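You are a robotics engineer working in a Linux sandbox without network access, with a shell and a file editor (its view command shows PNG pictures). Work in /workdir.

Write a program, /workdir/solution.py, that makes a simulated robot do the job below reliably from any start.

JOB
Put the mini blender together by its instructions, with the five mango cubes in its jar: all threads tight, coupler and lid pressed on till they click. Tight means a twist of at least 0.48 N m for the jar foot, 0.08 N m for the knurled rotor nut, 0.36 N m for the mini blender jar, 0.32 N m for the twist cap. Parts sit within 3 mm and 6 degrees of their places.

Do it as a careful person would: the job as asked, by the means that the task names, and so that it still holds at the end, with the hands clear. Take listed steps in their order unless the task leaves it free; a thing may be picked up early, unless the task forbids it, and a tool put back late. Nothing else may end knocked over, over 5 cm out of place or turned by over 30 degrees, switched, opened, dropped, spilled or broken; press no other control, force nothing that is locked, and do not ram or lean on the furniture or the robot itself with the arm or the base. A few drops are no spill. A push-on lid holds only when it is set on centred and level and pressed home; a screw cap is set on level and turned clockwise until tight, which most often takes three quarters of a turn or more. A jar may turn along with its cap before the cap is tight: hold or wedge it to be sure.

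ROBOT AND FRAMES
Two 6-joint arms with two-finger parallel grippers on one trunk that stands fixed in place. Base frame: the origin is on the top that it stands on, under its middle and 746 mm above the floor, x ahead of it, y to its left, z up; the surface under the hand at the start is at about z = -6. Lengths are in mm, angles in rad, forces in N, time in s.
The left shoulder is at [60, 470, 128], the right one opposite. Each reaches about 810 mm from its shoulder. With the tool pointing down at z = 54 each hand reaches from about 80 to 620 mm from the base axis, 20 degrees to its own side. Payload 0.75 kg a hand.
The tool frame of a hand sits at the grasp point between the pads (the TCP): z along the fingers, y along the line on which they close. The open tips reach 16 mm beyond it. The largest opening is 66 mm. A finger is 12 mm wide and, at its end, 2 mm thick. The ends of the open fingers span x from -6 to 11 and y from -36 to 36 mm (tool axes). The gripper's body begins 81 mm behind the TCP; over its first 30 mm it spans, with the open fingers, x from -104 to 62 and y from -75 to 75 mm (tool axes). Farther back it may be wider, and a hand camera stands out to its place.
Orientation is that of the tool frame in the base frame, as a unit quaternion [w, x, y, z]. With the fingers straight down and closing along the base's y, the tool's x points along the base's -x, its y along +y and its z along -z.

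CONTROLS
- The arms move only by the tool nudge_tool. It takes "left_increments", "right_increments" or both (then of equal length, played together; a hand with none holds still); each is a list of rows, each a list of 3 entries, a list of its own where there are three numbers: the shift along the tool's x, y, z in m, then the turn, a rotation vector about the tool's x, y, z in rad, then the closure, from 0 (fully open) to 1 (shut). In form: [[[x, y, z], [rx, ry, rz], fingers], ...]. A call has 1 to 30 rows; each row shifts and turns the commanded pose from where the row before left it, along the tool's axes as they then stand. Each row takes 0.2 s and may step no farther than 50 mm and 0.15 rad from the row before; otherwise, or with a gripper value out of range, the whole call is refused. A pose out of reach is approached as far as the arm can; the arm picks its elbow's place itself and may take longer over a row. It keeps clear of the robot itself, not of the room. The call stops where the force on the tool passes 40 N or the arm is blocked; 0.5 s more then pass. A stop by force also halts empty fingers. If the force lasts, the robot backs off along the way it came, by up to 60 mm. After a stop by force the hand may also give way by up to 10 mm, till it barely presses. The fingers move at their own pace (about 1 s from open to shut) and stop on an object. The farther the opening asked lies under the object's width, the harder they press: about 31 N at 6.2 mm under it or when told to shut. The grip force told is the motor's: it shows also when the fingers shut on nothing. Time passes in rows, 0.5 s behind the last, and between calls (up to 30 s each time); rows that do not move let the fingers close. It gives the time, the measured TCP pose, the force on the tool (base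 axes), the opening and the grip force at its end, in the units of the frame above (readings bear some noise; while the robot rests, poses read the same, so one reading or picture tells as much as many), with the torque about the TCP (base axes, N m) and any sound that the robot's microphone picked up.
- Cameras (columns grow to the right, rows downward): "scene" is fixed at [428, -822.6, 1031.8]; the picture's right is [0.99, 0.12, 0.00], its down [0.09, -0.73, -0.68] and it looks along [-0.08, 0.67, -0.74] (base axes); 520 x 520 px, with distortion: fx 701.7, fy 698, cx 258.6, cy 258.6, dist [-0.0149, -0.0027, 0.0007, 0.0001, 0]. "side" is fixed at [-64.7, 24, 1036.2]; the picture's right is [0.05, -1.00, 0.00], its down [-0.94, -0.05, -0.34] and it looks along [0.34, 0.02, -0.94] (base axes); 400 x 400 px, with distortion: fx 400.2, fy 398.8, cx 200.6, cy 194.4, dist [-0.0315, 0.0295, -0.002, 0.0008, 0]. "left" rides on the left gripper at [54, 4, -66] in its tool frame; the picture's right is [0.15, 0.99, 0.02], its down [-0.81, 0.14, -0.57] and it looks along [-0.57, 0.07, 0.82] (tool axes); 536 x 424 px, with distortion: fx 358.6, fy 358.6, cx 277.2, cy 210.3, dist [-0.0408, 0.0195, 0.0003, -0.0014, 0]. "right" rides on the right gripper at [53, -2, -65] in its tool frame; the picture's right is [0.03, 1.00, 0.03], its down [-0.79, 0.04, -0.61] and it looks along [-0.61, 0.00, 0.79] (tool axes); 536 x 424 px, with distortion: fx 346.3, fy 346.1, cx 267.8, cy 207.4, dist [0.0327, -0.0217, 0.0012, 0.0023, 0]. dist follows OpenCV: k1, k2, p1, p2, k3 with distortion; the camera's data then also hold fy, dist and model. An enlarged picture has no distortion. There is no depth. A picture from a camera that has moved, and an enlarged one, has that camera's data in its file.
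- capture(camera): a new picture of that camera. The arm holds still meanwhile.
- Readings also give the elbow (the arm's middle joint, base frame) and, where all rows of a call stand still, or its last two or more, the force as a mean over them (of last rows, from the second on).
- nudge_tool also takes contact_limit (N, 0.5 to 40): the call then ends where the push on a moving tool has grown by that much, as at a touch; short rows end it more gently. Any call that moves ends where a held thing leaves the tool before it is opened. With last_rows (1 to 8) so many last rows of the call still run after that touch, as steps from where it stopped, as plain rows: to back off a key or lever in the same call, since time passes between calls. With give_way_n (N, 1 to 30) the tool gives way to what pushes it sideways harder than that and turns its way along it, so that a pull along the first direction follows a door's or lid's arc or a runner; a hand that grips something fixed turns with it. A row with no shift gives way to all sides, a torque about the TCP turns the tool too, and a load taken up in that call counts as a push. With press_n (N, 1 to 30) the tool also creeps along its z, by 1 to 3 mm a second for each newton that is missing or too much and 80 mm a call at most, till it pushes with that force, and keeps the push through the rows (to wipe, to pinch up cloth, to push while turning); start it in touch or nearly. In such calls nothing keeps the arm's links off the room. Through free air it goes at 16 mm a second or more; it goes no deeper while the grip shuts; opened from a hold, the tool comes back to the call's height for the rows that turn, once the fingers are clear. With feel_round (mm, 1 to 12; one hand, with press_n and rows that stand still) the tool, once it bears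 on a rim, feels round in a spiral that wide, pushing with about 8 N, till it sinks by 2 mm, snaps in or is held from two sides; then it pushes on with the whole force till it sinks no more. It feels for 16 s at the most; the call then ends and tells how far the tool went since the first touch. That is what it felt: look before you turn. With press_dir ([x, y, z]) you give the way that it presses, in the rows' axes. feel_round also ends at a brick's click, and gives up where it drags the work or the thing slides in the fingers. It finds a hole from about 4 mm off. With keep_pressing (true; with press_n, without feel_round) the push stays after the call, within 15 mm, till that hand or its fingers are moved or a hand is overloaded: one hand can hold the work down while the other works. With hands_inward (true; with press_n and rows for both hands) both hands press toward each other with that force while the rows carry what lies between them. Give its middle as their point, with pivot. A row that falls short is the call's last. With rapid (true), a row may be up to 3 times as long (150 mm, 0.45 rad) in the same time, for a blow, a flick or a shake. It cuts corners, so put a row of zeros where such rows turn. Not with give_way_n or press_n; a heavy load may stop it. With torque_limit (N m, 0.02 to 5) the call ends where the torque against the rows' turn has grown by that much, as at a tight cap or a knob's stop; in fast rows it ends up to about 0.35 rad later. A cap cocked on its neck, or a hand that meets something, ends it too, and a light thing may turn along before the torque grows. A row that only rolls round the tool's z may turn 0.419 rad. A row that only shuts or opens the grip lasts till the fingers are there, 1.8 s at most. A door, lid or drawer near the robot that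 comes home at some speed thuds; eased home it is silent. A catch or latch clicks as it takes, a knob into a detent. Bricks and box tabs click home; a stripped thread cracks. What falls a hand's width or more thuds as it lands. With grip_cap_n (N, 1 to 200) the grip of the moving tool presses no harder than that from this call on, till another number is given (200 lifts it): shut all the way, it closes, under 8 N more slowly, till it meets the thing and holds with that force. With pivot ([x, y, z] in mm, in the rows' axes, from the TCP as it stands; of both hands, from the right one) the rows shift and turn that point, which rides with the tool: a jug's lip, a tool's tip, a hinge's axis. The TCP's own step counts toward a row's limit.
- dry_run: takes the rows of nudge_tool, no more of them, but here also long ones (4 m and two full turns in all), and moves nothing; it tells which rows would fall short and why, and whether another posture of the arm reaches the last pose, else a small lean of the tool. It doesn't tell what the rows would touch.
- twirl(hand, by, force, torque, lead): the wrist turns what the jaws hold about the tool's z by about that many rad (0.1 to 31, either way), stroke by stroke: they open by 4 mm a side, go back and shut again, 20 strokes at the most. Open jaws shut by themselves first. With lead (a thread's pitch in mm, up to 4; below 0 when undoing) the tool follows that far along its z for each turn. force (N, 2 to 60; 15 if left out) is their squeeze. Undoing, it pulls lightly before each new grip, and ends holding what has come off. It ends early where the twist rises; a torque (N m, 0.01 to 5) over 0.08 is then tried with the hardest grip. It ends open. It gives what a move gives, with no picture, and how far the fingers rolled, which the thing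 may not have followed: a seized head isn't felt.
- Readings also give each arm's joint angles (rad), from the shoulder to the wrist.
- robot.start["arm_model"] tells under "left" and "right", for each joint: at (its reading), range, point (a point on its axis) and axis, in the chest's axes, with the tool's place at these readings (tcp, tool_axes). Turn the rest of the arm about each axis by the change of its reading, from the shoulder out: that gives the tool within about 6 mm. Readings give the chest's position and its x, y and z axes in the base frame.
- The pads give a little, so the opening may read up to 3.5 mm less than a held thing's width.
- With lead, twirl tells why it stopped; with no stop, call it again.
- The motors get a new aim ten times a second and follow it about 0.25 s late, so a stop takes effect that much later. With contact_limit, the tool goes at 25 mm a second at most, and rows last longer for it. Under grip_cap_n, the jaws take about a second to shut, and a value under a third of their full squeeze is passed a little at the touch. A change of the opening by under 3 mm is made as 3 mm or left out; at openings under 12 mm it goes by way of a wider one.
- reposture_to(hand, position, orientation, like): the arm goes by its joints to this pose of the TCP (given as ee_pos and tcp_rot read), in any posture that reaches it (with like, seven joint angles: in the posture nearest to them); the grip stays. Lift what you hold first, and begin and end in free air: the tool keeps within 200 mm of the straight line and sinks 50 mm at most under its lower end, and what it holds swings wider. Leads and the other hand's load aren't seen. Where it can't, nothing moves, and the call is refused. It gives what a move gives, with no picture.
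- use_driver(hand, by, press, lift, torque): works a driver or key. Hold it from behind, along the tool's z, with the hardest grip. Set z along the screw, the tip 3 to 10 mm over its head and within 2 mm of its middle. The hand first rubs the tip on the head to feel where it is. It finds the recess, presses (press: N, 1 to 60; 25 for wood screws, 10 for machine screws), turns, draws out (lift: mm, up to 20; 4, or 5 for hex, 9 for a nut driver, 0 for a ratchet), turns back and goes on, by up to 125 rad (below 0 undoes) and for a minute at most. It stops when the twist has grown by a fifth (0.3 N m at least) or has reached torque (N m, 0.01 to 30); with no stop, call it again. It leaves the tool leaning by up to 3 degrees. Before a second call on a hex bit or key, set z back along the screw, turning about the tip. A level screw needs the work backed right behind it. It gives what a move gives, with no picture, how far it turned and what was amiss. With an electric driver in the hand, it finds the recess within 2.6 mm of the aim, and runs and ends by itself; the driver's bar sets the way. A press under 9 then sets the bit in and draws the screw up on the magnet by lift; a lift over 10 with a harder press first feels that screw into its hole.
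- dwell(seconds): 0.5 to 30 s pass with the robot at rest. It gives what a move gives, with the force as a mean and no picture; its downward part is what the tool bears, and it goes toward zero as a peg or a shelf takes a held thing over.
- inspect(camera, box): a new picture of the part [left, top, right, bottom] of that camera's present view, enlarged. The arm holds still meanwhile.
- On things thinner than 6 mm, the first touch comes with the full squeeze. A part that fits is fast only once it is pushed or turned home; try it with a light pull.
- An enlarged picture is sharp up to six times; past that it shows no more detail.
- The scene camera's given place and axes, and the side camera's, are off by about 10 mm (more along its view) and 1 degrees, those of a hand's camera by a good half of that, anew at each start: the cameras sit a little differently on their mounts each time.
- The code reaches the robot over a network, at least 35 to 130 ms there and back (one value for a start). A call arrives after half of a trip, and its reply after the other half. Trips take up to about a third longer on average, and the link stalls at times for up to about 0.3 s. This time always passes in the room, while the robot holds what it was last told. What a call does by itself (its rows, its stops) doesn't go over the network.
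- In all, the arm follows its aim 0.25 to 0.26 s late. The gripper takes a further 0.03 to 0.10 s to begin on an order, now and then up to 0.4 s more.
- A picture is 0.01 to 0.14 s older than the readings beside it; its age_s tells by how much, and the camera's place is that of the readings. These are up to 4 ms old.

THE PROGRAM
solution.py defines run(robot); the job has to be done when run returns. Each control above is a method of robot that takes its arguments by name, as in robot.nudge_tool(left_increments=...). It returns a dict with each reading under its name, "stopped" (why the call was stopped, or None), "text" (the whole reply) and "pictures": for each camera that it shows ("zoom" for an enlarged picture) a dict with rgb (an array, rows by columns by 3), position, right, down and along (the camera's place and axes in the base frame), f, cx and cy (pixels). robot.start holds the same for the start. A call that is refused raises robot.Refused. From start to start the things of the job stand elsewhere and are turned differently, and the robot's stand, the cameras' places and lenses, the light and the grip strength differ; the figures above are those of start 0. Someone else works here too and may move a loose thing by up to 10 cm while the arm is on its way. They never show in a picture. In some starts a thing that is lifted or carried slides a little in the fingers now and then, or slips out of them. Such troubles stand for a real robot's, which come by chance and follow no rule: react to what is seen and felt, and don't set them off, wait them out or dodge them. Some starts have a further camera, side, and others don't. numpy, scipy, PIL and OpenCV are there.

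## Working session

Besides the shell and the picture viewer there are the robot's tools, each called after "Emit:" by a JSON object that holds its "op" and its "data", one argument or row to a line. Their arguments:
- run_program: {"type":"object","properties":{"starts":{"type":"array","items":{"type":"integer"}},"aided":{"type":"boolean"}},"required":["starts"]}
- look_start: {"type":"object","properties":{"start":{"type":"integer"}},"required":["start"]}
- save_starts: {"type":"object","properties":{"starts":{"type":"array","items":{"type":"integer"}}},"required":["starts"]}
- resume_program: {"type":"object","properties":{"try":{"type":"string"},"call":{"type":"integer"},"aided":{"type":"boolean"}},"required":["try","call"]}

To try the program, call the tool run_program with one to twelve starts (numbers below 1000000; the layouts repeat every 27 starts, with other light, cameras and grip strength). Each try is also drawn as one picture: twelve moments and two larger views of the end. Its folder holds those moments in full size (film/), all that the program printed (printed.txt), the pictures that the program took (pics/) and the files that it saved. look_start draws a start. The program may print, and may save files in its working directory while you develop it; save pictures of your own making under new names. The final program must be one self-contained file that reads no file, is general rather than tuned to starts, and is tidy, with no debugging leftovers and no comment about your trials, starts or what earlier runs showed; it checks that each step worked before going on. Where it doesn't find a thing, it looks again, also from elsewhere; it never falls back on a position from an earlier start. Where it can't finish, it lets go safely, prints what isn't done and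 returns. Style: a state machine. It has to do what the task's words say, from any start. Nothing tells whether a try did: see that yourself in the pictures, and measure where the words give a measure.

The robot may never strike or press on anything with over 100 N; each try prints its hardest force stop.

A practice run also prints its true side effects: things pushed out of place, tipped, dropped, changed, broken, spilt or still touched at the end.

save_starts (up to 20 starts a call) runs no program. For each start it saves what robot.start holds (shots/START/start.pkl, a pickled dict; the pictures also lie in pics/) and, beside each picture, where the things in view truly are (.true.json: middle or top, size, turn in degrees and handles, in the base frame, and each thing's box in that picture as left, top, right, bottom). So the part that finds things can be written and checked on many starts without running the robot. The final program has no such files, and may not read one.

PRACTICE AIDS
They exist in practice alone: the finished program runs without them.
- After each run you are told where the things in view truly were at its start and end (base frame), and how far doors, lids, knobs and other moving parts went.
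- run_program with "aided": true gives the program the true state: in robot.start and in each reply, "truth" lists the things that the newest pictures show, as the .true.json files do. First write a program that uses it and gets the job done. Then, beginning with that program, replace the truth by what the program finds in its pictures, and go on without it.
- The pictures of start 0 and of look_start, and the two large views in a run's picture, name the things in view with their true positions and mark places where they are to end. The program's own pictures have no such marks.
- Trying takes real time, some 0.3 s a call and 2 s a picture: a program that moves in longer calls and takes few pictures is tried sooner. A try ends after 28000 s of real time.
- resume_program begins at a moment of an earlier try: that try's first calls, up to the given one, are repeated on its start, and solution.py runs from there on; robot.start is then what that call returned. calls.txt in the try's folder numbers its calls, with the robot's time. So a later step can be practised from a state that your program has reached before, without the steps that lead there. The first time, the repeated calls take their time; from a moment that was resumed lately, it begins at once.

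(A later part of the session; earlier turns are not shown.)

View /tmp/m.png

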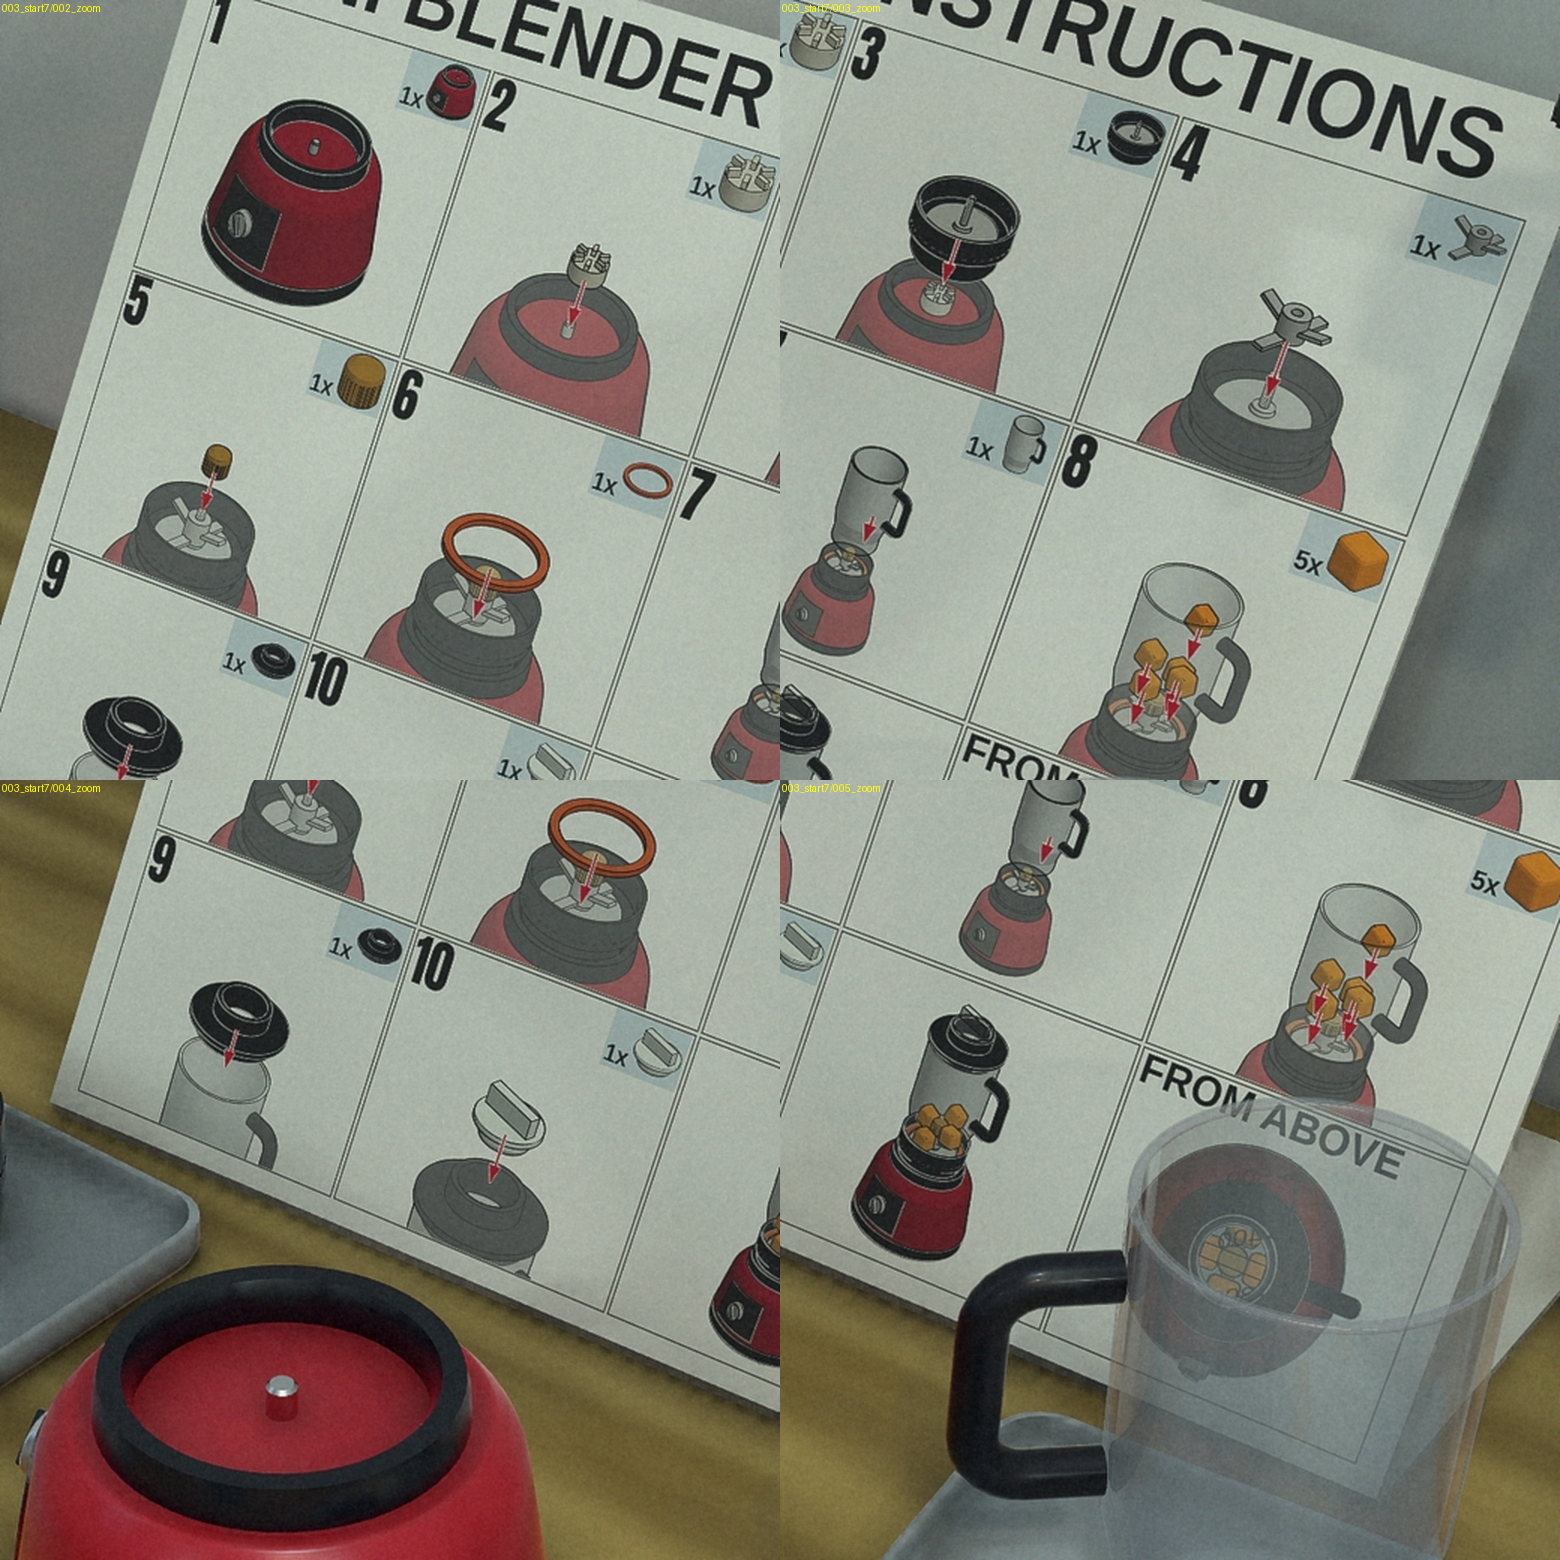

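View /tmp/m2.png

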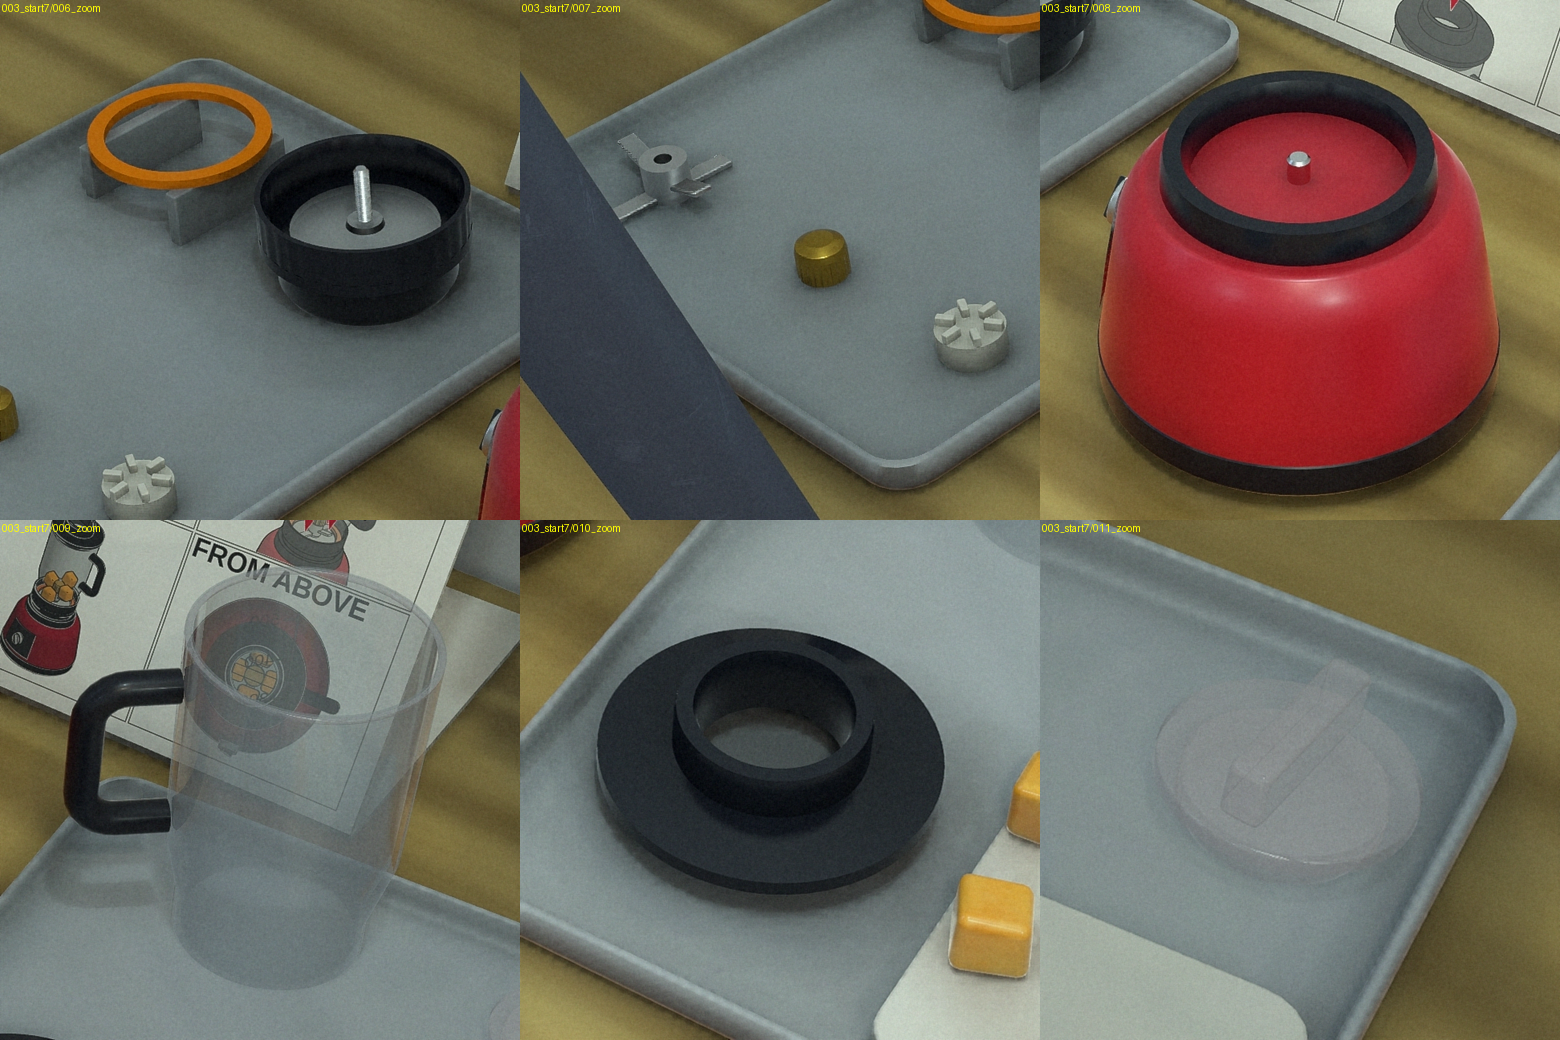

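```bash
cd /workdir; cat > tools/truth.py <<'E'
import json,glob
def truth(s):
    T={}
    for f in glob.glob(f'/workdir/shots/{s}/pics/*.true.json'):
        for t in json.load(open(f))['things']:
            T[(t['name'],tuple(t['centre']))]=t
    return list(T.values())
E
cat > /tmp/a.py <<'E'
import sys; sys.path.insert(0,'tools')
from truth import *
import numpy as np
for s in range(34):
    T=truth(s); g=lambda n:[t for t in T if t['name']==n][0]
    d=lambda c:(round(np.hypot(c[0]-60,c[1]-470)),round(np.hypot(c[0]-60,c[1]+470)))
    b=g('mini blender base'); j=g('mini blender jar')
    print(s,b['centre'],b['size'][0],b['foot_top_z'],b['yaw'],d(b['centre']),'jar',d(j['centre'])[1],j['yaw'],'nut',g('knurled rotor nut')['centre'],d(g('knurled rotor nut')['centre']),'lid',d(g('mini blender lid')['centre'])[1],'cap',d(g('twist cap')['centre'])[1],'cubes',sorted(min(d(t['centre'])) for t in T if t['name']=='mango cube'))
E
python3 /tmp/a.py
cat > solution.py <<'E'
import numpy as np
from scipy.spatial.transform import Rotation as Rot
def run(robot):
    Z=[0,0,0]
    def show(tag,r,full=False):
        print(tag,r['time_s'],r['left_ee_pos'],r['left_tcp_rot'],r['left_wrist_force'],r['left_torque'],r['left_opening'],r['left_joint angles'],r['stopped'],list(r['pictures']))
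        if full: print(r['text'],list(r))
    show('start',robot.start)
    show('zero',robot.nudge_tool(left_increments=[[Z,Z,0]]),True)
    show('zero',robot.nudge_tool(left_increments=[[Z,Z,0]]))
    show('x-50',robot.nudge_tool(left_increments=[[[-.025,0,0],Z,0]]*2))
    show('zero',robot.nudge_tool(left_increments=[[Z,Z,0]]))
    show('dwell',robot.dwell(seconds=2),True)
    show('x+50',robot.nudge_tool(left_increments=[[[.025,0,0],Z,0]]*2))
    show('z+50',robot.nudge_tool(left_increments=[[[0,0,.025],Z,0]]*2))
    show('z-50',robot.nudge_tool(left_increments=[[[0,0,-.025],Z,0]]*2))
    for ax in range(3):
      for sg in (1,-1):
        for i in range(6):
            d=[0,0,0]; d[ax]=sg*.001
            show(f'{ax}{sg:+}',robot.nudge_tool(left_increments=[[d,Z,0]]))
    show('roll',robot.nudge_tool(left_increments=[[Z,[0,0,.1],0.5]]*3))
    r=robot.dry_run(left_increments=[[[-.3,0,0],Z,0]]); print(r)
    show('cap',robot.capture(camera='left'),True)
    show('shut',robot.nudge_tool(left_increments=[[Z,Z,1]]))
    show('cap',robot.capture(camera='left'))
    show('rep',robot.reposture_to(hand='left',position=[300,200,200],orientation=[0,0,1,0]),True)
    show('zero',robot.nudge_tool(left_increments=[[Z,Z,1]]))
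E
```

```text
0 [422.0, 70.0, 44.0] 139.0 [-6.0, 94.0] 29.0 (539, 650) jar 500 -53.0 nut [267.0, 364.0, 6.0] (233, 859) lid 414 cap 442 cubes [272, 279, 315, 332, 357]
1 [315.0, 88.0, 43.0] 133.0 [-5.0, 90.0] 100.0 (459, 614) jar 482 136.0 nut [340.0, -232.0, 15.0] (756, 367) lid 409 cap 420 cubes [235, 284, 290, 311, 326]
2 [383.0, 36.0, 46.0] 131.0 [-1.0, 93.0] -122.0 (541, 600) jar 407 -40.0 nut [211.0, -341.0, 18.0] (825, 199) lid 289 cap 376 cubes [170, 208, 235, 290, 345]
3 [307.0, -11.0, 47.0] 135.0 [-1.0, 95.0] -145.0 (541, 521) jar 417 -54.0 nut [268.0, -369.0, 18.0] (864, 231) lid 310 cap 364 cubes [178, 191, 215, 239, 373]
4 [367.0, 54.0, 45.0] 133.0 [-2.0, 93.0] 142.0 (517, 607) jar 432 -38.0 nut [256.0, -327.0, 18.0] (821, 243) lid 359 cap 339 cubes [189, 236, 238, 283, 287]
5 [353.0, 67.0, 43.0] 138.0 [-6.0, 93.0] -34.0 (498, 612) jar 532 -178.0 nut [427.0, -237.0, 14.0] (797, 435) lid 425 cap 495 cubes [223, 274, 358, 394, 402]
6 [320.0, 39.0, 39.0] 130.0 [-7.0, 85.0] -45.0 (503, 572) jar 435 115.0 nut [276.0, 333.0, 4.0] (256, 832) lid 362 cap 382 cubes [212, 241, 265, 304, 333]
7 [294.0, -11.0, 39.0] 136.0 [-10.0, 87.0] 177.0 (535, 515) jar 406 122.0 nut [263.0, 254.0, 2.0] (296, 752) lid 337 cap 319 cubes [194, 201, 229, 254, 280]
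8 [280.0, -47.0, 45.0] 134.0 [-3.0, 93.0] 68.0 (562, 477) jar 325 -97.0 nut [88.0, -332.0, 16.0] (802, 141) lid 301 cap 230 cubes [154, 205, 210, 215, 284]
9 [342.0, -32.0, 47.0] 134.0 [-1.0, 95.0] -163.0 (576, 521) jar 423 -62.0 nut [222.0, -335.0, 19.0] (821, 211) lid 342 cap 360 cubes [252, 268, 296, 325, 340]
10 [380.0, 32.0, 45.0] 130.0 [-2.0, 91.0] -165.0 (542, 595) jar 490 -91.0 nut [307.0, 277.0, 10.0] (313, 787) lid 389 cap 405 cubes [250, 261, 277, 297, 340]
11 [376.0, 7.0, 46.0] 130.0 [-1.0, 92.0] -118.0 (561, 572) jar 506 111.0 nut [324.0, 284.0, 11.0] (323, 799) lid 376 cap 473 cubes [264, 289, 308, 324, 366]
12 [289.0, -16.0, 44.0] 139.0 [-5.0, 94.0] 40.0 (537, 508) jar 335 -117.0 nut [266.0, 298.0, 7.0] (268, 795) lid 326 cap 226 cubes [188, 192, 218, 236, 240]
13 [326.0, 17.0, 44.0] 131.0 [-3.0, 90.0] -141.0 (525, 555) jar 489 -59.0 nut [333.0, -260.0, 16.0] (779, 344) lid 391 cap 450 cubes [233, 310, 318, 338, 388]
14 [315.0, 7.0, 40.0] 139.0 [-9.0, 90.0] -52.0 (529, 541) jar 406 -85.0 nut [303.0, -335.0, 11.0] (841, 278) lid 326 cap 324 cubes [189, 220, 241, 271, 291]
15 [353.0, -34.0, 42.0] 139.0 [-8.0, 92.0] 81.0 (583, 525) jar 407 -88.0 nut [221.0, -356.0, 12.0] (842, 197) lid 336 cap 370 cubes [181, 228, 252, 289, 293]
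16 [319.0, 2.0, 44.0] 136.0 [-4.0, 93.0] -65.0 (535, 538) jar 364 116.0 nut [180.0, -324.0, 15.0] (803, 189) lid 320 cap 278 cubes [146, 213, 233, 241, 289]
17 [355.0, 78.0, 39.0] 133.0 [-8.0, 86.0] 76.0 (491, 622) jar 535 -28.0 nut [352.0, -213.0, 11.0] (743, 389) lid 431 cap 486 cubes [258, 261, 307, 311, 350]
18 [321.0, 50.0, 37.0] 130.0 [-9.0, 84.0] -130.0 (494, 582) jar 511 155.0 nut [271.0, -228.0, 10.0] (729, 321) lid 416 cap 433 cubes [275, 276, 276, 292, 362]
19 [393.0, 46.0, 47.0] 133.0 [0.0, 95.0] 123.0 (539, 614) jar 446 116.0 nut [313.0, 317.0, 12.0] (296, 827) lid 403 cap 384 cubes [216, 246, 285, 292, 314]
20 [355.0, 43.0, 48.0] 137.0 [-1.0, 97.0] 102.0 (519, 592) jar 430 127.0 nut [351.0, 270.0, 11.0] (353, 795) lid 374 cap 372 cubes [228, 258, 266, 324, 337]
21 [412.0, 37.0, 45.0] 134.0 [-3.0, 92.0] 66.0 (558, 617) jar 524 99.0 nut [357.0, -234.0, 16.0] (764, 379) lid 414 cap 430 cubes [263, 269, 322, 347, 361]
22 [329.0, 12.0, 40.0] 137.0 [-9.0, 88.0] 26.0 (531, 552) jar 443 -22.0 nut [250.0, -329.0, 10.0] (821, 237) lid 366 cap 396 cubes [169, 247, 251, 294, 318]
23 [379.0, 25.0, 47.0] 136.0 [-1.0, 96.0] -20.0 (548, 589) jar 435 -78.0 nut [355.0, -330.0, 18.0] (853, 327) lid 369 cap 387 cubes [167, 276, 302, 345, 373]
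24 [356.0, 20.0, 47.0] 138.0 [-2.0, 96.0] 53.0 (539, 572) jar 469 -61.0 nut [283.0, -251.0, 17.0] (755, 313) lid 380 cap 435 cubes [226, 272, 273, 300, 328]
25 [357.0, 54.0, 43.0] 137.0 [-6.0, 92.0] -85.0 (511, 602) jar 431 -125.0 nut [221.0, -263.0, 14.0] (750, 262) lid 367 cap 383 cubes [220, 233, 275, 319, 323]
26 [326.0, 58.0, 42.0] 132.0 [-5.0, 89.0] -136.0 (490, 591) jar 460 -42.0 nut [323.0, 296.0, 7.0] (315, 810) lid 367 cap 397 cubes [216, 264, 310, 316, 360]
27 [422.0, 70.0, 44.0] 139.0 [-6.0, 94.0] 29.0 (539, 650) jar 500 -52.0 nut [266.0, 364.0, 6.0] (232, 859) lid 414 cap 442 cubes [272, 279, 315, 332, 357]
28 [315.0, 88.0, 43.0] 133.0 [-5.0, 90.0] 100.0 (459, 614) jar 482 136.0 nut [340.0, -232.0, 15.0] (756, 367) lid 409 cap 420 cubes [235, 284, 290, 311, 326]
29 [383.0, 36.0, 46.0] 131.0 [-1.0, 93.0] -122.0 (541, 600) jar 407 -40.0 nut [211.0, -341.0, 18.0] (825, 199) lid 289 cap 376 cubes [170, 208, 235, 290, 345]
30 [307.0, -11.0, 47.0] 135.0 [-1.0, 95.0] -145.0 (541, 521) jar 417 -54.0 nut [268.0, -368.0, 18.0] (863, 232) lid 311 cap 364 cubes [178, 191, 215, 239, 373]
31 [367.0, 54.0, 45.0] 133.0 [-2.0, 93.0] 142.0 (517, 607) jar 432 -38.0 nut [256.0, -327.0, 18.0] (821, 243) lid 359 cap 339 cubes [189, 236, 238, 283, 287]
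32 [353.0, 67.0, 43.0] 138.0 [-6.0, 93.0] -34.0 (498, 612) jar 532 -178.0 nut [427.0, -237.0, 14.0] (797, 435) lid 425 cap 495 cubes [223, 274, 358, 394, 402]
33 [320.0, 39.0, 39.0] 130.0 [-7.0, 85.0] -45.0 (503, 572) jar 435 115.0 nut [276.0, 333.0, 4.0] (256, 832) lid 362 cap 382 cubes [212, 265, 304, 333]
```

Emit:
{"op": "run_program", "data": {
  "starts": [0],
  "aided": true
}}

```text
start 0: the program crashed; ended at 39 s after 47 calls; force stops 0; side effects: none; picture: runs/004_start0/film.png
truly, at the start (base frame, mm): mini blender base middle [422.0, 70.0, 44.0], turned 29.0 degrees; four-winged rotor middle [278.0, 427.0, 6.0], turned -37.0 degrees; sealing ring middle [397.0, 428.0, 24.0], turned 96.0 degrees; mango cube middle [245.0, -271.0, 17.0], turned 174.0 degrees; mango cube middle [261.0, -228.0, 17.0], turned -22.0 degrees; mango cube middle [324.0, -269.0, 17.0], turned -99.0 degrees; mango cube middle [320.0, -225.0, 17.0], turned 128.0 degrees; mango cube middle [175.0, -216.0, 5.0], turned -157.0 degrees; drive coupler middle [233.0, 281.0, 6.0], turned 69.0 degrees; jar foot middle [385.0, 316.0, 24.0], turned 12.0 degrees; knurled rotor nut middle [267.0, 364.0, 6.0], turned -156.0 degrees; mini blender jar middle [442.0, -147.0, 65.0], turned -53.0 degrees; mini blender lid middle [290.0, -126.0, 14.0], turned -42.0 degrees; twist cap middle [440.0, -245.0, 12.0], turned -26.0 degrees; small fruit board middle [310.0, -244.0, 2.0], turned 91.0 degrees; blender jar tray middle [358.0, -182.0, 1.0], turned -89.0 degrees
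truly, at the end (base frame, mm): mini blender base middle [422.0, 70.0, 44.0], turned 29.0 degrees; four-winged rotor middle [278.0, 427.0, 6.0], turned -37.0 degrees; sealing ring middle [397.0, 428.0, 24.0], turned 96.0 degrees; mango cube middle [245.0, -271.0, 17.0], turned 174.0 degrees; mango cube middle [261.0, -228.0, 17.0], turned -22.0 degrees; mango cube middle [324.0, -269.0, 17.0], turned -99.0 degrees; mango cube middle [320.0, -225.0, 17.0], turned 128.0 degrees; mango cube middle [175.0, -216.0, 5.0], turned -157.0 degrees; drive coupler middle [233.0, 281.0, 6.0], turned 69.0 degrees; jar foot middle [385.0, 316.0, 24.0], turned 12.0 degrees; knurled rotor nut middle [267.0, 364.0, 6.0], turned -156.0 degrees; mini blender jar middle [442.0, -147.0, 65.0], turned -53.0 degrees; mini blender lid middle [290.0, -126.0, 14.0], turned -42.0 degrees; twist cap middle [440.0, -245.0, 12.0], turned -26.0 degrees; small fruit board middle [310.0, -244.0, 2.0], turned 91.0 degrees; blender jar tray middle [358.0, -182.0, 1.0], turned -89.0 degrees
6.0, 27.0]}, {'name': 'mango cube', 'centre': [261.0, -228.0, 17.0], 'size': [22.0, 21.0, 21.0], 'yaw': -22.0, 'tilt': 0, 'foot_top_z': [6.0, 27.0]}, {'name': 'mango cube', 'centre': [324.0, -269.0, 17.0], 'size': [22.0, 21.0, 21.0], 'yaw': -99.0, 'tilt': 0, 'foot_top_z': [6.0, 27.0]}, {'name': 'mango cube', 'centre': [320.0, -225.0, 17.0], 'size': [22.0, 21.0, 21.0], 'yaw': 128.0, 'tilt': 0, 'foot_top_z': [6.0, 27.0]}, {'name': 'mango cube', 'centre': [175.0, -216.0, 5.0], 'size': [22.0, 21.0, 21.0], 'yaw': -157.0, 'tilt': 0, 'foot_top_z': [-6.0, 15.0]}, {'name': 'drive coupler', 'centre': [233.0, 281.0, 6.0], 'size': [26.0, 26.0, 16.0], 'yaw': 69.0, 'tilt': 0, 'foot_top_z': [-2.0, 14.0]}, {'name': 'jar foot', 'centre':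 [385.0, 316.0, 24.0], 'size': [85.0, 85.0, 52.0], 'yaw': 12.0, 'tilt': 0, 'foot_top_z': [-2.0, 50.0], 'handles': [[424.0, 324.0, 33.0]]}, {'name': 'knurled rotor nut', 'centre': [267.0, 364.0, 6.0], 'size': [20.0, 20.0, 17.0], 'yaw': -156.0, 'tilt': 0, 'foot_top_z': [-2.0, 14.0]}, {'name': 'mini blender jar', 'centre': [442.0, -147.0, 65.0], 'size': [131.0, 92.0, 134.0], 'yaw': -53.0, 'tilt': 0, 'foot_top_z': [-2.0, 133.0], 'handles': [[478.0, -194.0, 86.0]]}, {'name': 'mini blender lid', 'centre': [290.0, -126.0, 14.0], 'size': [98.0, 98.0, 32.0], 'yaw': -42.0, 'tilt': 0, 'foot_top_z': [-2.0, 30.0], 'handles': [[290.0, -126.0, 23.0]]}, {'name': 'twist cap', 'centre': [440.0, -245.0, 12.0], 'size': [52.0, 52.0, 28.0], 'yaw': -26.0, 'tilt': 0, 'foot_top_z': [-2.0, 26.0], 'handles': [[440.0, -245.0, 20.0]]}, {'name': 'small fruit board', 'centre': [310.0, -244.0, 2.0], 'size': [99.0, 159.0, 8.0], 'yaw': 91.0, 'tilt': 0, 'foot_top_z': [-2.0, 6.0]}, {'name': 'blender jar tray', 'centre': [358.0, -182.0, 1.0], 'size': [241.0, 292.0, 14.0], 'yaw': -89.0, 'tilt': 0, 'foot_top_z': [-6.0, 8.0]}], 'pictures': {}}
Traceback (most recent call last):
  File "solution.py", line 24, in run
    show('cap',robot.capture(camera='left'),True)
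    ~~~~^^^^^^^^^^^^^^^^^^^^^^^^^^^^^^^^^^^^^^^^^
  File "solution.py", line 6, in show
    print(tag,r['time_s'],r['left_ee_pos'],r['left_tcp_rot'],r['left_wrist_force'],r['left_torque'],r['left_opening'],r['left_joint angles'],r['stopped'],list(r['pictures']))
              ~^^^^^^^^^^
KeyError: 'time_s'
```

```bash
cd /workdir; cut -c1-330 runs/004_start0/printed.txt
```

```text
start 0.0 [266.8, 110.4, 292.4] [-0.004, 0.002, 1.0, 0.007] [-0.1, 0.9, -0.5] [-0.05, 0.0, -0.01] 66.0 [1.049, 0.248, 0.0, 1.026, 0.0, 1.885, 1.044] None ['scene', 'right', 'left', 'side']
zero 0.8 [266.8, 110.4, 292.4] [-0.004, 0.002, 1.0, 0.007] [0.3, -0.2, -0.2] [-0.01, 0.05, -0.04] 66.0 [1.049, 0.248, 0.0, 1.026, 0.0, 1.885, 1.044] None []
time_s: 0.8
left_ee_pos: [266.8, 110.4, 292.4]
left_tcp_rot: [-0.004, 0.002, 1.0, 0.007]
left_wrist_force: [0.3, -0.2, -0.2]
left_mean force: [-0.1, -0.03, 0.15]
left_torque: [-0.01, 0.05, -0.04]
left_opening: 66.0
left_grip_force: 0.0
left_joint angles: [1.049, 0.248, 0.0, 1.026, 0.0, 1.885, 1.044]
left_elbow: [125.0, 355.9, 403.9]
right_ee_pos: [306.6, -175.4, 273.5]
right_tcp_rot: [-0.004, -0.002, 1.0, -0.008]
right_wrist_force: [1.1, -0.8, 0.2]
right_mean force: [0.3, -0.12, 0.26]
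right_torque: [0.01, 0.12, 0.03]
right_opening: 66.0
right_grip_force: 0.1
right_joint angles: [0.874, 0.112, 0.0, 1.279, -0.002, 1.77, 0.869]
right_elbow: [119.0, -399.0, 420.0]
left joints allow a turn about the tool's z of: [4.014, -1.92]
chest position: [-0.1, 0.1, 128.0]
chest axes: [[1.0, 0.0, 0.0], [0.0, 1.0, 0.0], [0.0, 0.0, 1.0]] ['stopped', 'text', 'time_s', 'left_ee_pos', 'left_tcp_rot', 'left_wrist_force', 'left_mean force', 'left_torque', 'left_opening', 'left_grip_force', 'left_joint angles', 'left_elbow', 'right_ee_pos', 'right_tcp_rot', 'right_wrist_force', 'right_mean force', 'right_
zero 1.6 [266.8, 110.4, 292.4] [-0.004, 0.002, 1.0, 0.007] [-0.1, 0.1, 0.7] [-0.05, 0.02, -0.03] 66.0 [1.049, 0.248, 0.0, 1.026, 0.0, 1.885, 1.044] None []
x-50 2.6 [315.4, 112.4, 293.9] [-0.004, 0.001, 1.0, 0.006] [-7.9, 10.3, -9.1] [-0.26, -0.08, 0.02] 66.0 [0.951, 0.361, 0.0, 0.848, 0.0, 1.946, 0.948] None []
zero 3.4 [315.5, 112.2, 294.3] [-0.003, 0.001, 1.0, 0.005] [-9.1, 11.3, -8.8] [-0.23, -0.13, 0.01] 66.0 [0.951, 0.361, 0.0, 0.846, 0.0, 1.948, 0.948] None []
dwell 5.9 [315.5, 112.2, 294.3] [-0.003, 0.001, 1.0, 0.005] [-8.5, 11.0, -9.4] [-0.21, -0.14, 0.01] 66.0 [0.951, 0.361, 0.0, 0.846, 0.0, 1.948, 0.948] None []
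time_s: 5.9
left_ee_pos: [315.5, 112.2, 294.3]
left_tcp_rot: [-0.003, 0.001, 1.0, 0.005]
left_wrist_force: [-8.5, 11.0, -9.4]
left_mean force: [-7.97, 11.08, -9.39]
left_torque: [-0.21, -0.14, 0.01]
left_opening: 66.0
left_grip_force: 0.1
left_joint angles: [0.951, 0.361, 0.0, 0.846, 0.0, 1.948, 0.948]
left_elbow: [153.8, 338.0, 386.9]
right_ee_pos: [306.6, -175.4, 273.5]
right_tcp_rot: [-0.004, -0.002, 1.0, -0.008]
right_wrist_force: [0.2, -0.4, -0.1]
right_mean force: [0.11, -0.35, 0.5]
right_torque: [-0.01, 0.09, 0.05]
right_opening: 66.0
right_grip_force: 0.0
right_joint angles: [0.874, 0.112, 0.0, 1.279, -0.002, 1.77, 0.869]
right_elbow: [119.0, -399.0, 420.0]
chest position: [-0.1, 0.1, 128.0]
chest axes: [[1.0, 0.0, 0.0], [0.0, 1.0, 0.0], [0.0, 0.0, 1.0]] ['stopped', 'text', 'time_s', 'left_ee_pos', 'left_tcp_rot', 'left_wrist_force', 'left_mean force', 'left_torque', 'left_opening', 'left_grip_force', 'left_joint angles', 'left_elbow', 'right_ee_pos', 'right_tcp_rot', 'right_wrist_force', 'right_mean force', 'right_
x+50 6.9 [269.1, 109.2, 288.5] [-0.007, 0.004, 1.0, 0.013] [6.7, -12.2, 7.9] [0.19, 0.19, -0.01] 66.0 [1.045, 0.264, 0.0, 1.018, 0.0, 1.892, 1.038] None []
z+50 7.9 [268.3, 110.9, 237.6] [-0.008, 0.003, 1.0, 0.014] [6.6, -11.5, 4.8] [0.18, 0.19, -0.02] 66.0 [1.045, 0.218, 0.0, 1.257, 0.0, 1.7, 1.04] None []
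z-50 8.9 [267.0, 112.8, 292.9] [-0.004, 0.002, 1.0, 0.006] [-4.9, 10.0, -7.5] [-0.22, -0.07, -0.04] 66.0 [1.045, 0.237, 0.0, 1.04, 0.0, 1.878, 1.04] None []
0+1 9.7 [265.9, 112.1, 292.8] [-0.004, 0.002, 1.0, 0.006] [-2.4, 6.2, -3.9] [-0.11, 0.02, -0.03] 66.0 [1.049, 0.239, 0.0, 1.037, 0.0, 1.88, 1.044] None []
0+1 10.5 [265.4, 111.7, 292.9] [-0.004, 0.002, 1.0, 0.006] [-2.2, 4.4, -4.7] [-0.26, -0.12, 0.0] 66.0 [1.051, 0.239, 0.0, 1.037, 0.0, 1.88, 1.045] None []
0+1 11.3 [264.6, 111.5, 292.8] [-0.004, 0.002, 1.0, 0.006] [-2.0, 5.2, -4.5] [-0.27, -0.12, 0.0] 66.0 [1.052, 0.239, 0.0, 1.037, 0.0, 1.88, 1.047] None []
0+1 12.1 [264.2, 111.3, 292.8] [-0.004, 0.002, 1.0, 0.006] [-0.1, -1.4, 0.8] [-0.16, -0.02, -0.03] 66.0 [1.054, 0.239, 0.0, 1.038, 0.0, 1.88, 1.049] None []
0+1 12.8 [262.9, 110.3, 293.0] [-0.004, 0.002, 1.0, 0.006] [2.4, -3.1, 2.6] [-0.11, -0.02, -0.05] 66.0 [1.058, 0.237, 0.0, 1.038, 0.0, 1.88, 1.052] None []
0+1 13.6 [262.9, 110.3, 293.0] [-0.004, 0.002, 1.0, 0.006] [0.7, -1.1, 1.2] [-0.15, -0.04, -0.03] 66.0 [1.058, 0.237, 0.0, 1.038, 0.0, 1.88, 1.052] None []
0-1 14.4 [262.9, 110.3, 293.0] [-0.004, 0.002, 1.0, 0.006] [0.7, -0.4, 0.5] [-0.16, -0.03, -0.05] 66.0 [1.058, 0.237, 0.0, 1.038, 0.0, 1.88, 1.052] None []
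0-1 15.2 [262.9, 110.3, 293.0] [-0.004, 0.002, 1.0, 0.006] [-0.8, 1.0, -0.7] [-0.2, -0.04, -0.05] 66.0 [1.058, 0.239, 0.0, 1.038, 0.0, 1.88, 1.052] None []
0-1 16.0 [262.9, 110.2, 293.0] [-0.004, 0.002, 1.0, 0.006] [-1.8, 4.3, -3.8] [-0.24, -0.1, -0.01] 66.0 [1.058, 0.239, 0.0, 1.038, 0.0, 1.88, 1.052] None []
0-1 16.8 [262.9, 110.2, 293.0] [-0.004, 0.002, 1.0, 0.006] [-3.6, 5.9, -6.0] [-0.21, -0.13, 0.01] 66.0 [1.058, 0.239, 0.0, 1.037, 0.0, 1.881, 1.052] None []
0-1 17.6 [263.3, 110.6, 293.0] [-0.003, 0.003, 1.0, 0.007] [-4.5, 7.0, -6.8] [-0.24, -0.12, -0.01] 66.0 [1.056, 0.239, 0.0, 1.037, 0.0, 1.881, 1.051] None []
0-1 18.4 [264.6, 111.2, 293.4] [-0.003, 0.003, 1.0, 0.006] [-6.8, 10.0, -9.0] [-0.3, -0.07, 0.0] 66.0 [1.052, 0.241, 0.0, 1.031, 0.0, 1.883, 1.047] None []
1+1 19.2 [264.6, 111.2, 293.4] [-0.003, 0.003, 1.0, 0.006] [-0.7, 1.3, 0.1] [-0.03, 0.04, 0.03] 66.0 [1.052, 0.241, 0.0, 1.031, 0.0, 1.883, 1.047] None []
1+1 20.0 [265.6, 111.5, 293.5] [-0.003, 0.003, 1.0, 0.006] [1.1, -2.1, 2.9] [0.0, 0.04, -0.01] 66.0 [1.051, 0.241, 0.0, 1.031, 0.0, 1.883, 1.044] None []
1+1 20.8 [265.7, 112.1, 292.5] [-0.004, 0.003, 1.0, 0.008] [3.8, -7.4, 6.2] [0.17, 0.13, 0.03] 66.0 [1.049, 0.241, 0.0, 1.037, 0.0, 1.883, 1.042] None []
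1+1 21.6 [265.7, 112.1, 292.4] [-0.004, 0.003, 1.0, 0.008] [3.4, -7.6, 5.6] [0.17, 0.15, 0.02] 66.0 [1.049, 0.241, 0.0, 1.037, 0.0, 1.883, 1.042] None []
1+1 22.3 [266.5, 113.3, 289.8] [-0.006, 0.003, 1.0, 0.01] [5.6, -9.3, 7.2] [0.2, 0.2, -0.01] 66.0 [1.045, 0.241, 0.0, 1.045, 0.0, 1.881, 1.04] None []
1+1 23.1 [267.5, 113.8, 289.5] [-0.006, 0.003, 1.0, 0.011] [5.7, -11.7, 6.8] [0.18, 0.14, 0.01] 66.0 [1.044, 0.241, 0.0, 1.045, 0.0, 1.881, 1.038] None []
1-1 23.9 [267.5, 113.9, 289.5] [-0.006, 0.003, 1.0, 0.011] [4.3, -5.9, 3.7] [0.13, 0.16, -0.01] 66.0 [1.044, 0.241, 0.0, 1.045, 0.0, 1.881, 1.038] None []
1-1 24.7 [267.5, 113.9, 289.5] [-0.006, 0.003, 1.0, 0.011] [3.3, -5.8, 3.7] [0.13, 0.15, -0.01] 66.0 [1.044, 0.241, 0.0, 1.045, 0.0, 1.881, 1.038] None []
1-1 25.5 [267.5, 113.8, 289.5] [-0.006, 0.003, 1.0, 0.011] [-2.3, 4.7, -4.7] [-0.07, 0.05, -0.03] 66.0 [1.044, 0.241, 0.0, 1.045, 0.0, 1.881, 1.038] None []
1-1 26.3 [267.5, 113.8, 289.5] [-0.006, 0.003, 1.0, 0.011] [-2.9, 3.7, -4.9] [-0.05, 0.01, -0.05] 66.0 [1.044, 0.241, 0.0, 1.045, 0.0, 1.881, 1.038] None []
1-1 27.1 [267.7, 113.1, 291.6] [-0.005, 0.002, 1.0, 0.009] [-4.9, 7.5, -7.1] [-0.23, -0.04, -0.01] 66.0 [1.044, 0.241, 0.0, 1.04, 0.0, 1.881, 1.038] None []
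1-1 27.9 [267.9, 112.3, 293.9] [-0.004, 0.002, 1.0, 0.006] [-4.4, 11.3, -7.9] [-0.26, -0.1, -0.05] 66.0 [1.045, 0.244, 0.0, 1.026, 0.0, 1.887, 1.04] None []
2+1 28.7 [267.9, 112.3, 293.9] [-0.004, 0.002, 1.0, 0.006] [-4.2, 7.4, -6.3] [-0.18, -0.09, -0.02] 66.0 [1.045, 0.244, 0.0, 1.026, 0.0, 1.887, 1.04] None []
2+1 29.4 [267.9, 112.3, 293.9] [-0.004, 0.002, 1.0, 0.006] [-1.8, 3.5, -1.0] [0.07, 0.1, -0.05] 66.0 [1.045, 0.244, 0.0, 1.026, 0.0, 1.887, 1.04] None []
2+1 30.2 [268.2, 111.4, 293.0] [-0.003, 0.002, 1.0, 0.005] [2.5, -3.9, 6.0] [0.22, 0.18, -0.02] 66.0 [1.045, 0.243, 0.0, 1.03, 0.0, 1.88, 1.04] None []
2+1 31.0 [267.7, 110.7, 291.9] [-0.003, 0.002, 1.0, 0.005] [2.8, -3.6, 5.5] [0.2, 0.16, -0.05] 66.0 [1.047, 0.243, 0.0, 1.033, 0.0, 1.876, 1.042] None []
2+1 31.8 [267.8, 110.6, 289.0] [-0.003, 0.002, 1.0, 0.007] [2.8, -5.4, 6.4] [0.25, 0.17, -0.04] 66.0 [1.047, 0.243, 0.0, 1.044, 0.0, 1.869, 1.042] None []
2+1 32.6 [268.0, 110.7, 287.2] [-0.004, 0.002, 1.0, 0.007] [3.6, -6.2, 6.3] [0.2, 0.16, 0.01] 66.0 [1.047, 0.243, 0.0, 1.051, 0.0, 1.864, 1.042] None []
2-1 33.4 [268.0, 110.6, 287.0] [-0.004, 0.002, 1.0, 0.007] [1.6, -2.9, 2.7] [0.04, 0.09, 0.01] 66.0 [1.047, 0.243, 0.0, 1.051, 0.0, 1.864, 1.042] None []
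2-1 34.2 [268.0, 110.6, 287.0] [-0.004, 0.002, 1.0, 0.007] [-1.1, 1.9, -2.9] [-0.23, -0.08, -0.04] 66.0 [1.047, 0.243, 0.0, 1.051, 0.0, 1.864, 1.042] None []
2-1 35.0 [267.4, 111.3, 288.0] [-0.005, 0.002, 1.0, 0.009] [-4.4, 7.1, -7.1] [-0.29, -0.12, -0.01] 66.0 [1.047, 0.243, 0.0, 1.047, 0.0, 1.871, 1.042] None []
2-1 35.8 [267.4, 111.4, 289.7] [-0.005, 0.002, 1.0, 0.008] [-3.8, 7.6, -7.2] [-0.27, -0.09, -0.01] 66.0 [1.047, 0.243, 0.0, 1.042, 0.0, 1.874, 1.042] None []
2-1 36.6 [267.3, 111.4, 290.4] [-0.005, 0.002, 1.0, 0.008] [-4.2, 8.1, -7.5] [-0.27, -0.09, -0.06] 66.0 [1.047, 0.244, 0.0, 1.04, 0.0, 1.878, 1.042] None []
2-1 37.4 [267.2, 111.6, 290.9] [-0.005, 0.002, 1.0, 0.009] [-5.3, 7.2, -7.6] [-0.26, -0.1, -0.05] 66.0 [1.047, 0.244, 0.0, 1.037, 0.0, 1.88, 1.042] None []
roll 38.5 [267.0, 111.5, 293.2] [-0.004, 0.15, 0.989, 0.006] [-5.7, 10.1, -8.3] [-0.25, -0.08, -0.03] 33.0 [1.047, 0.244, 0.0, 1.028, 0.0, 1.885, 0.747] None []
{'stopped': None, 'text': 'left hand would fall short: row 1 (row 1: joint 5 at its end (1 is at the shoulder); short by 216.0 mm and 0.0 rad; no clear posture reaches the last pose from here)', 'left hand would fall short': 'row 1 (row 1: joint 5 at its end (1 is at the shoulder); short by 216.0 mm and 0.0 rad; no clear posture
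Traceback (most recent call last):
  File "solution.py", line 24, in run
    show('cap',robot.capture(camera='left'),True)
    ~~~~^^^^^^^^^^^^^^^^^^^^^^^^^^^^^^^^^^^^^^^^^
  File "solution.py", line 6, in show
    print(tag,r['time_s'],r['left_ee_pos'],r['left_tcp_rot'],r['left_wrist_force'],r['left_torque'],r['left_opening'],r['left_joint angles'],r['stopped'],list(r['pictures']))
              ~^^^^^^^^^^
KeyError: 'time_s'
```

```bash
cd /workdir; mkdir -p src; cat > src/dev0.py <<'E'
"""Early exploration helpers."""
import numpy as np, pickle
from scipy.spatial.transform import Rotation as Rot
np.set_printoptions(precision=2,suppress=True,linewidth=200)
def rot(v): return Rot.from_rotvec(np.asarray(v,float)).as_matrix()
def rotvec(R): return Rot.from_matrix(R).as_rotvec()
def pose(R=None,p=(0,0,0)):
    T=np.eye(4); T[:3,3]=p
    if R is not None: T[:3,:3]=R
    return T
DOWN=np.diag([-1.,1,-1])
def tool(p,yaw=0,lean=0,az=None):
    az=yaw if az is None else az
    return pose(rot(lean*np.array([np.sin(az),-np.cos(az),0]))@rot([0,0,yaw])@DOWN,p)
J6=[0,1,3,4,5,6]
class Chain:
    def __init__(s,m,chest=(0,0,128)):
        s.at=np.array(m['at'])[J6]; s.range=np.array(m['range'])[J6]
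        s.point=np.array(m['point'])[J6]+chest; s.axis=np.array(m['axis'])[J6]; s.axis/=np.linalg.norm(s.axis,axis=1)[:,None]
        s.home=pose(Rot.from_matrix(np.array(m['tool_axes']).T).as_matrix(),np.array(m['tcp'])+chest)
    def fk(s,q,full=False):
        T=np.eye(4); P=[];A=[]
        for p,a,R in zip(s.point,s.axis,rot(s.axis*(q-s.at)[:,None])):
            P.append(T[:3,:3]@p+T[:3,3]);A.append(T[:3,:3]@a)
            T=T@pose(R,p-R@p)
        T=T@s.home
        if not full: return T
        P=np.array(P);A=np.array(A)
        return T,np.vstack([np.cross(A,T[:3,3]-P).T,A.T]),P,A
    def ik(s,T,q):
        q=np.array(q,float); W=np.array([1,1,1,200,200,200.])
        for i in range(40):
            C,J,_,_=s.fk(q,True)
            e=np.r_[T[:3,3]-C[:3,3],rotvec(T[:3,:3]@C[:3,:3].T)]*W
            if np.linalg.norm(e)<.01: break
            J=J*W[:,None]
            d=np.linalg.solve(J.T@J+25*np.eye(6),J.T@e)
            q=np.clip(q+d/max(1,abs(d).max()/.4),s.range[:,0],s.range[:,1])
        return q,np.linalg.norm(e)
class Bot:
    def __init__(s,robot):
        s.r=robot; s.last=dict(robot.start); s.log=[('start',{},robot.start)]
        s.chain={h:Chain(robot.start['arm_model'][h]) for h in('left','right')}
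        s.cmd={h:s.T(h) for h in('left','right')}; s.cl={h:0 for h in s.cmd}
    def T(s,h):
        w,x,y,z=s.last[h+'_tcp_rot']; return pose(Rot.from_quat([x,y,z,w]).as_matrix(),s.last[h+'_ee_pos'])
    def q(s,h): return np.array(s.last[h+'_joint angles'])[J6]
    def call(s,n,**k):
        r=getattr(s.r,n)(**k); s.last.update(r); r['cmd']={h:v.copy() for h,v in s.cmd.items()}; s.log.append((n,k,r)); return r
    def rows(s,h,T,step=35,turn=.14):
        C=s.cmd[h]; w=rotvec(C[:3,:3].T@T[:3,:3]); d=T[:3,3]-C[:3,3]
        n=int(max(1,np.ceil(np.linalg.norm(d)/step),np.ceil(np.linalg.norm(w)/turn)))
        out=[[((C[:3,:3]@rot(w*i/n)).T@d/n/1000).tolist(),(w/n).tolist(),s.cl[h]] for i in range(n)]
        s.cmd[h]=T.copy(); return out
    def go(s,h,*Ts,step=35,turn=.14,**k):
        rows=[r for T in Ts for r in s.rows(h,T,step,turn)]+[[[0,0,0],[0,0,0],s.cl[h]]]*2
        for i in range(0,len(rows),30):
            r=s.call('nudge_tool',**{h+'_increments':rows[i:i+30]},**k)
            if r['stopped']: print('STOP',r['stopped']); break
        return r
    def grip(s,h,c,**k):
        s.cl[h]=c; return s.go(h,**k)
    def save(s): pickle.dump(s.log,open('log.pkl','wb'))
E
cat > /tmp/main.py <<'E'
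def run(robot):
    import os
    print(os.getcwd(), os.listdir('.'))
    b=Bot(robot); rng=np.random.default_rng(1)
    tr={t['name']:np.array(t['centre']) for t in robot.start['truth']}
    base=tr['mini blender base']
    park={'left':tool([300,430,300],-.3),'right':tool([300,-430,300],.3)}
    try:
        for h in park: b.go(h,park[h])
        b.call('capture',camera='scene'); b.call('capture',camera='side')
        tr.update({t['name']:np.array(t['centre']) for t in b.last['truth']})
        for h,sy in(('left',470),('right',-470)):
            for c in (0,.5,1,0):
                b.grip(h,c); b.call('capture',camera=h)
            for name,top,N in ((('jar foot',50,8) if h=='left' else ('mini blender lid',110,8)),('mini blender base',100,18)):
                o=tr[name]; az=np.arctan2(o[1]-sy,o[0]-60); k=0
                prev=0
                b.go(h,tool([60+min(430,np.hypot(o[1]-sy,o[0]-60))*np.cos(az),sy+min(430,np.hypot(o[1]-sy,o[0]-60))*np.sin(az),260],az))
                for it in range(600):
                    roll=np.clip(prev+rng.uniform(-2,2),-2.7,2.7); lean=rng.uniform(0,.7 if N>10 else .25); la=az+rng.uniform(-.7,.7)
                    T=tool([0,0,0],az+roll,lean,la)
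                    T[:3,3]=np.array([o[0],o[1],top+rng.uniform(60,110)])+rng.uniform(-25,25,3)*[1,1,0]+T[:3,0]*[20,20,0]-T[:3,2]*[70,70,0]
                    q,e=b.chain[h].ik(T,b.q(h))
                    if e>1 or q[2]<.45 or abs(q[5])>2.9 or abs(q[3])>1.2 or q[4]>2.1: continue
                    b.go(h,T); b.call('capture',camera=h); k+=1; prev=roll
                    if k==N: break
            b.go(h,tool([60+400*np.cos(az),sy+400*np.sin(az),280],az)); b.go(h,park[h])
    finally: b.save()
E
cat src/dev0.py /tmp/main.py > solution.py
```

```text
(no output)
```

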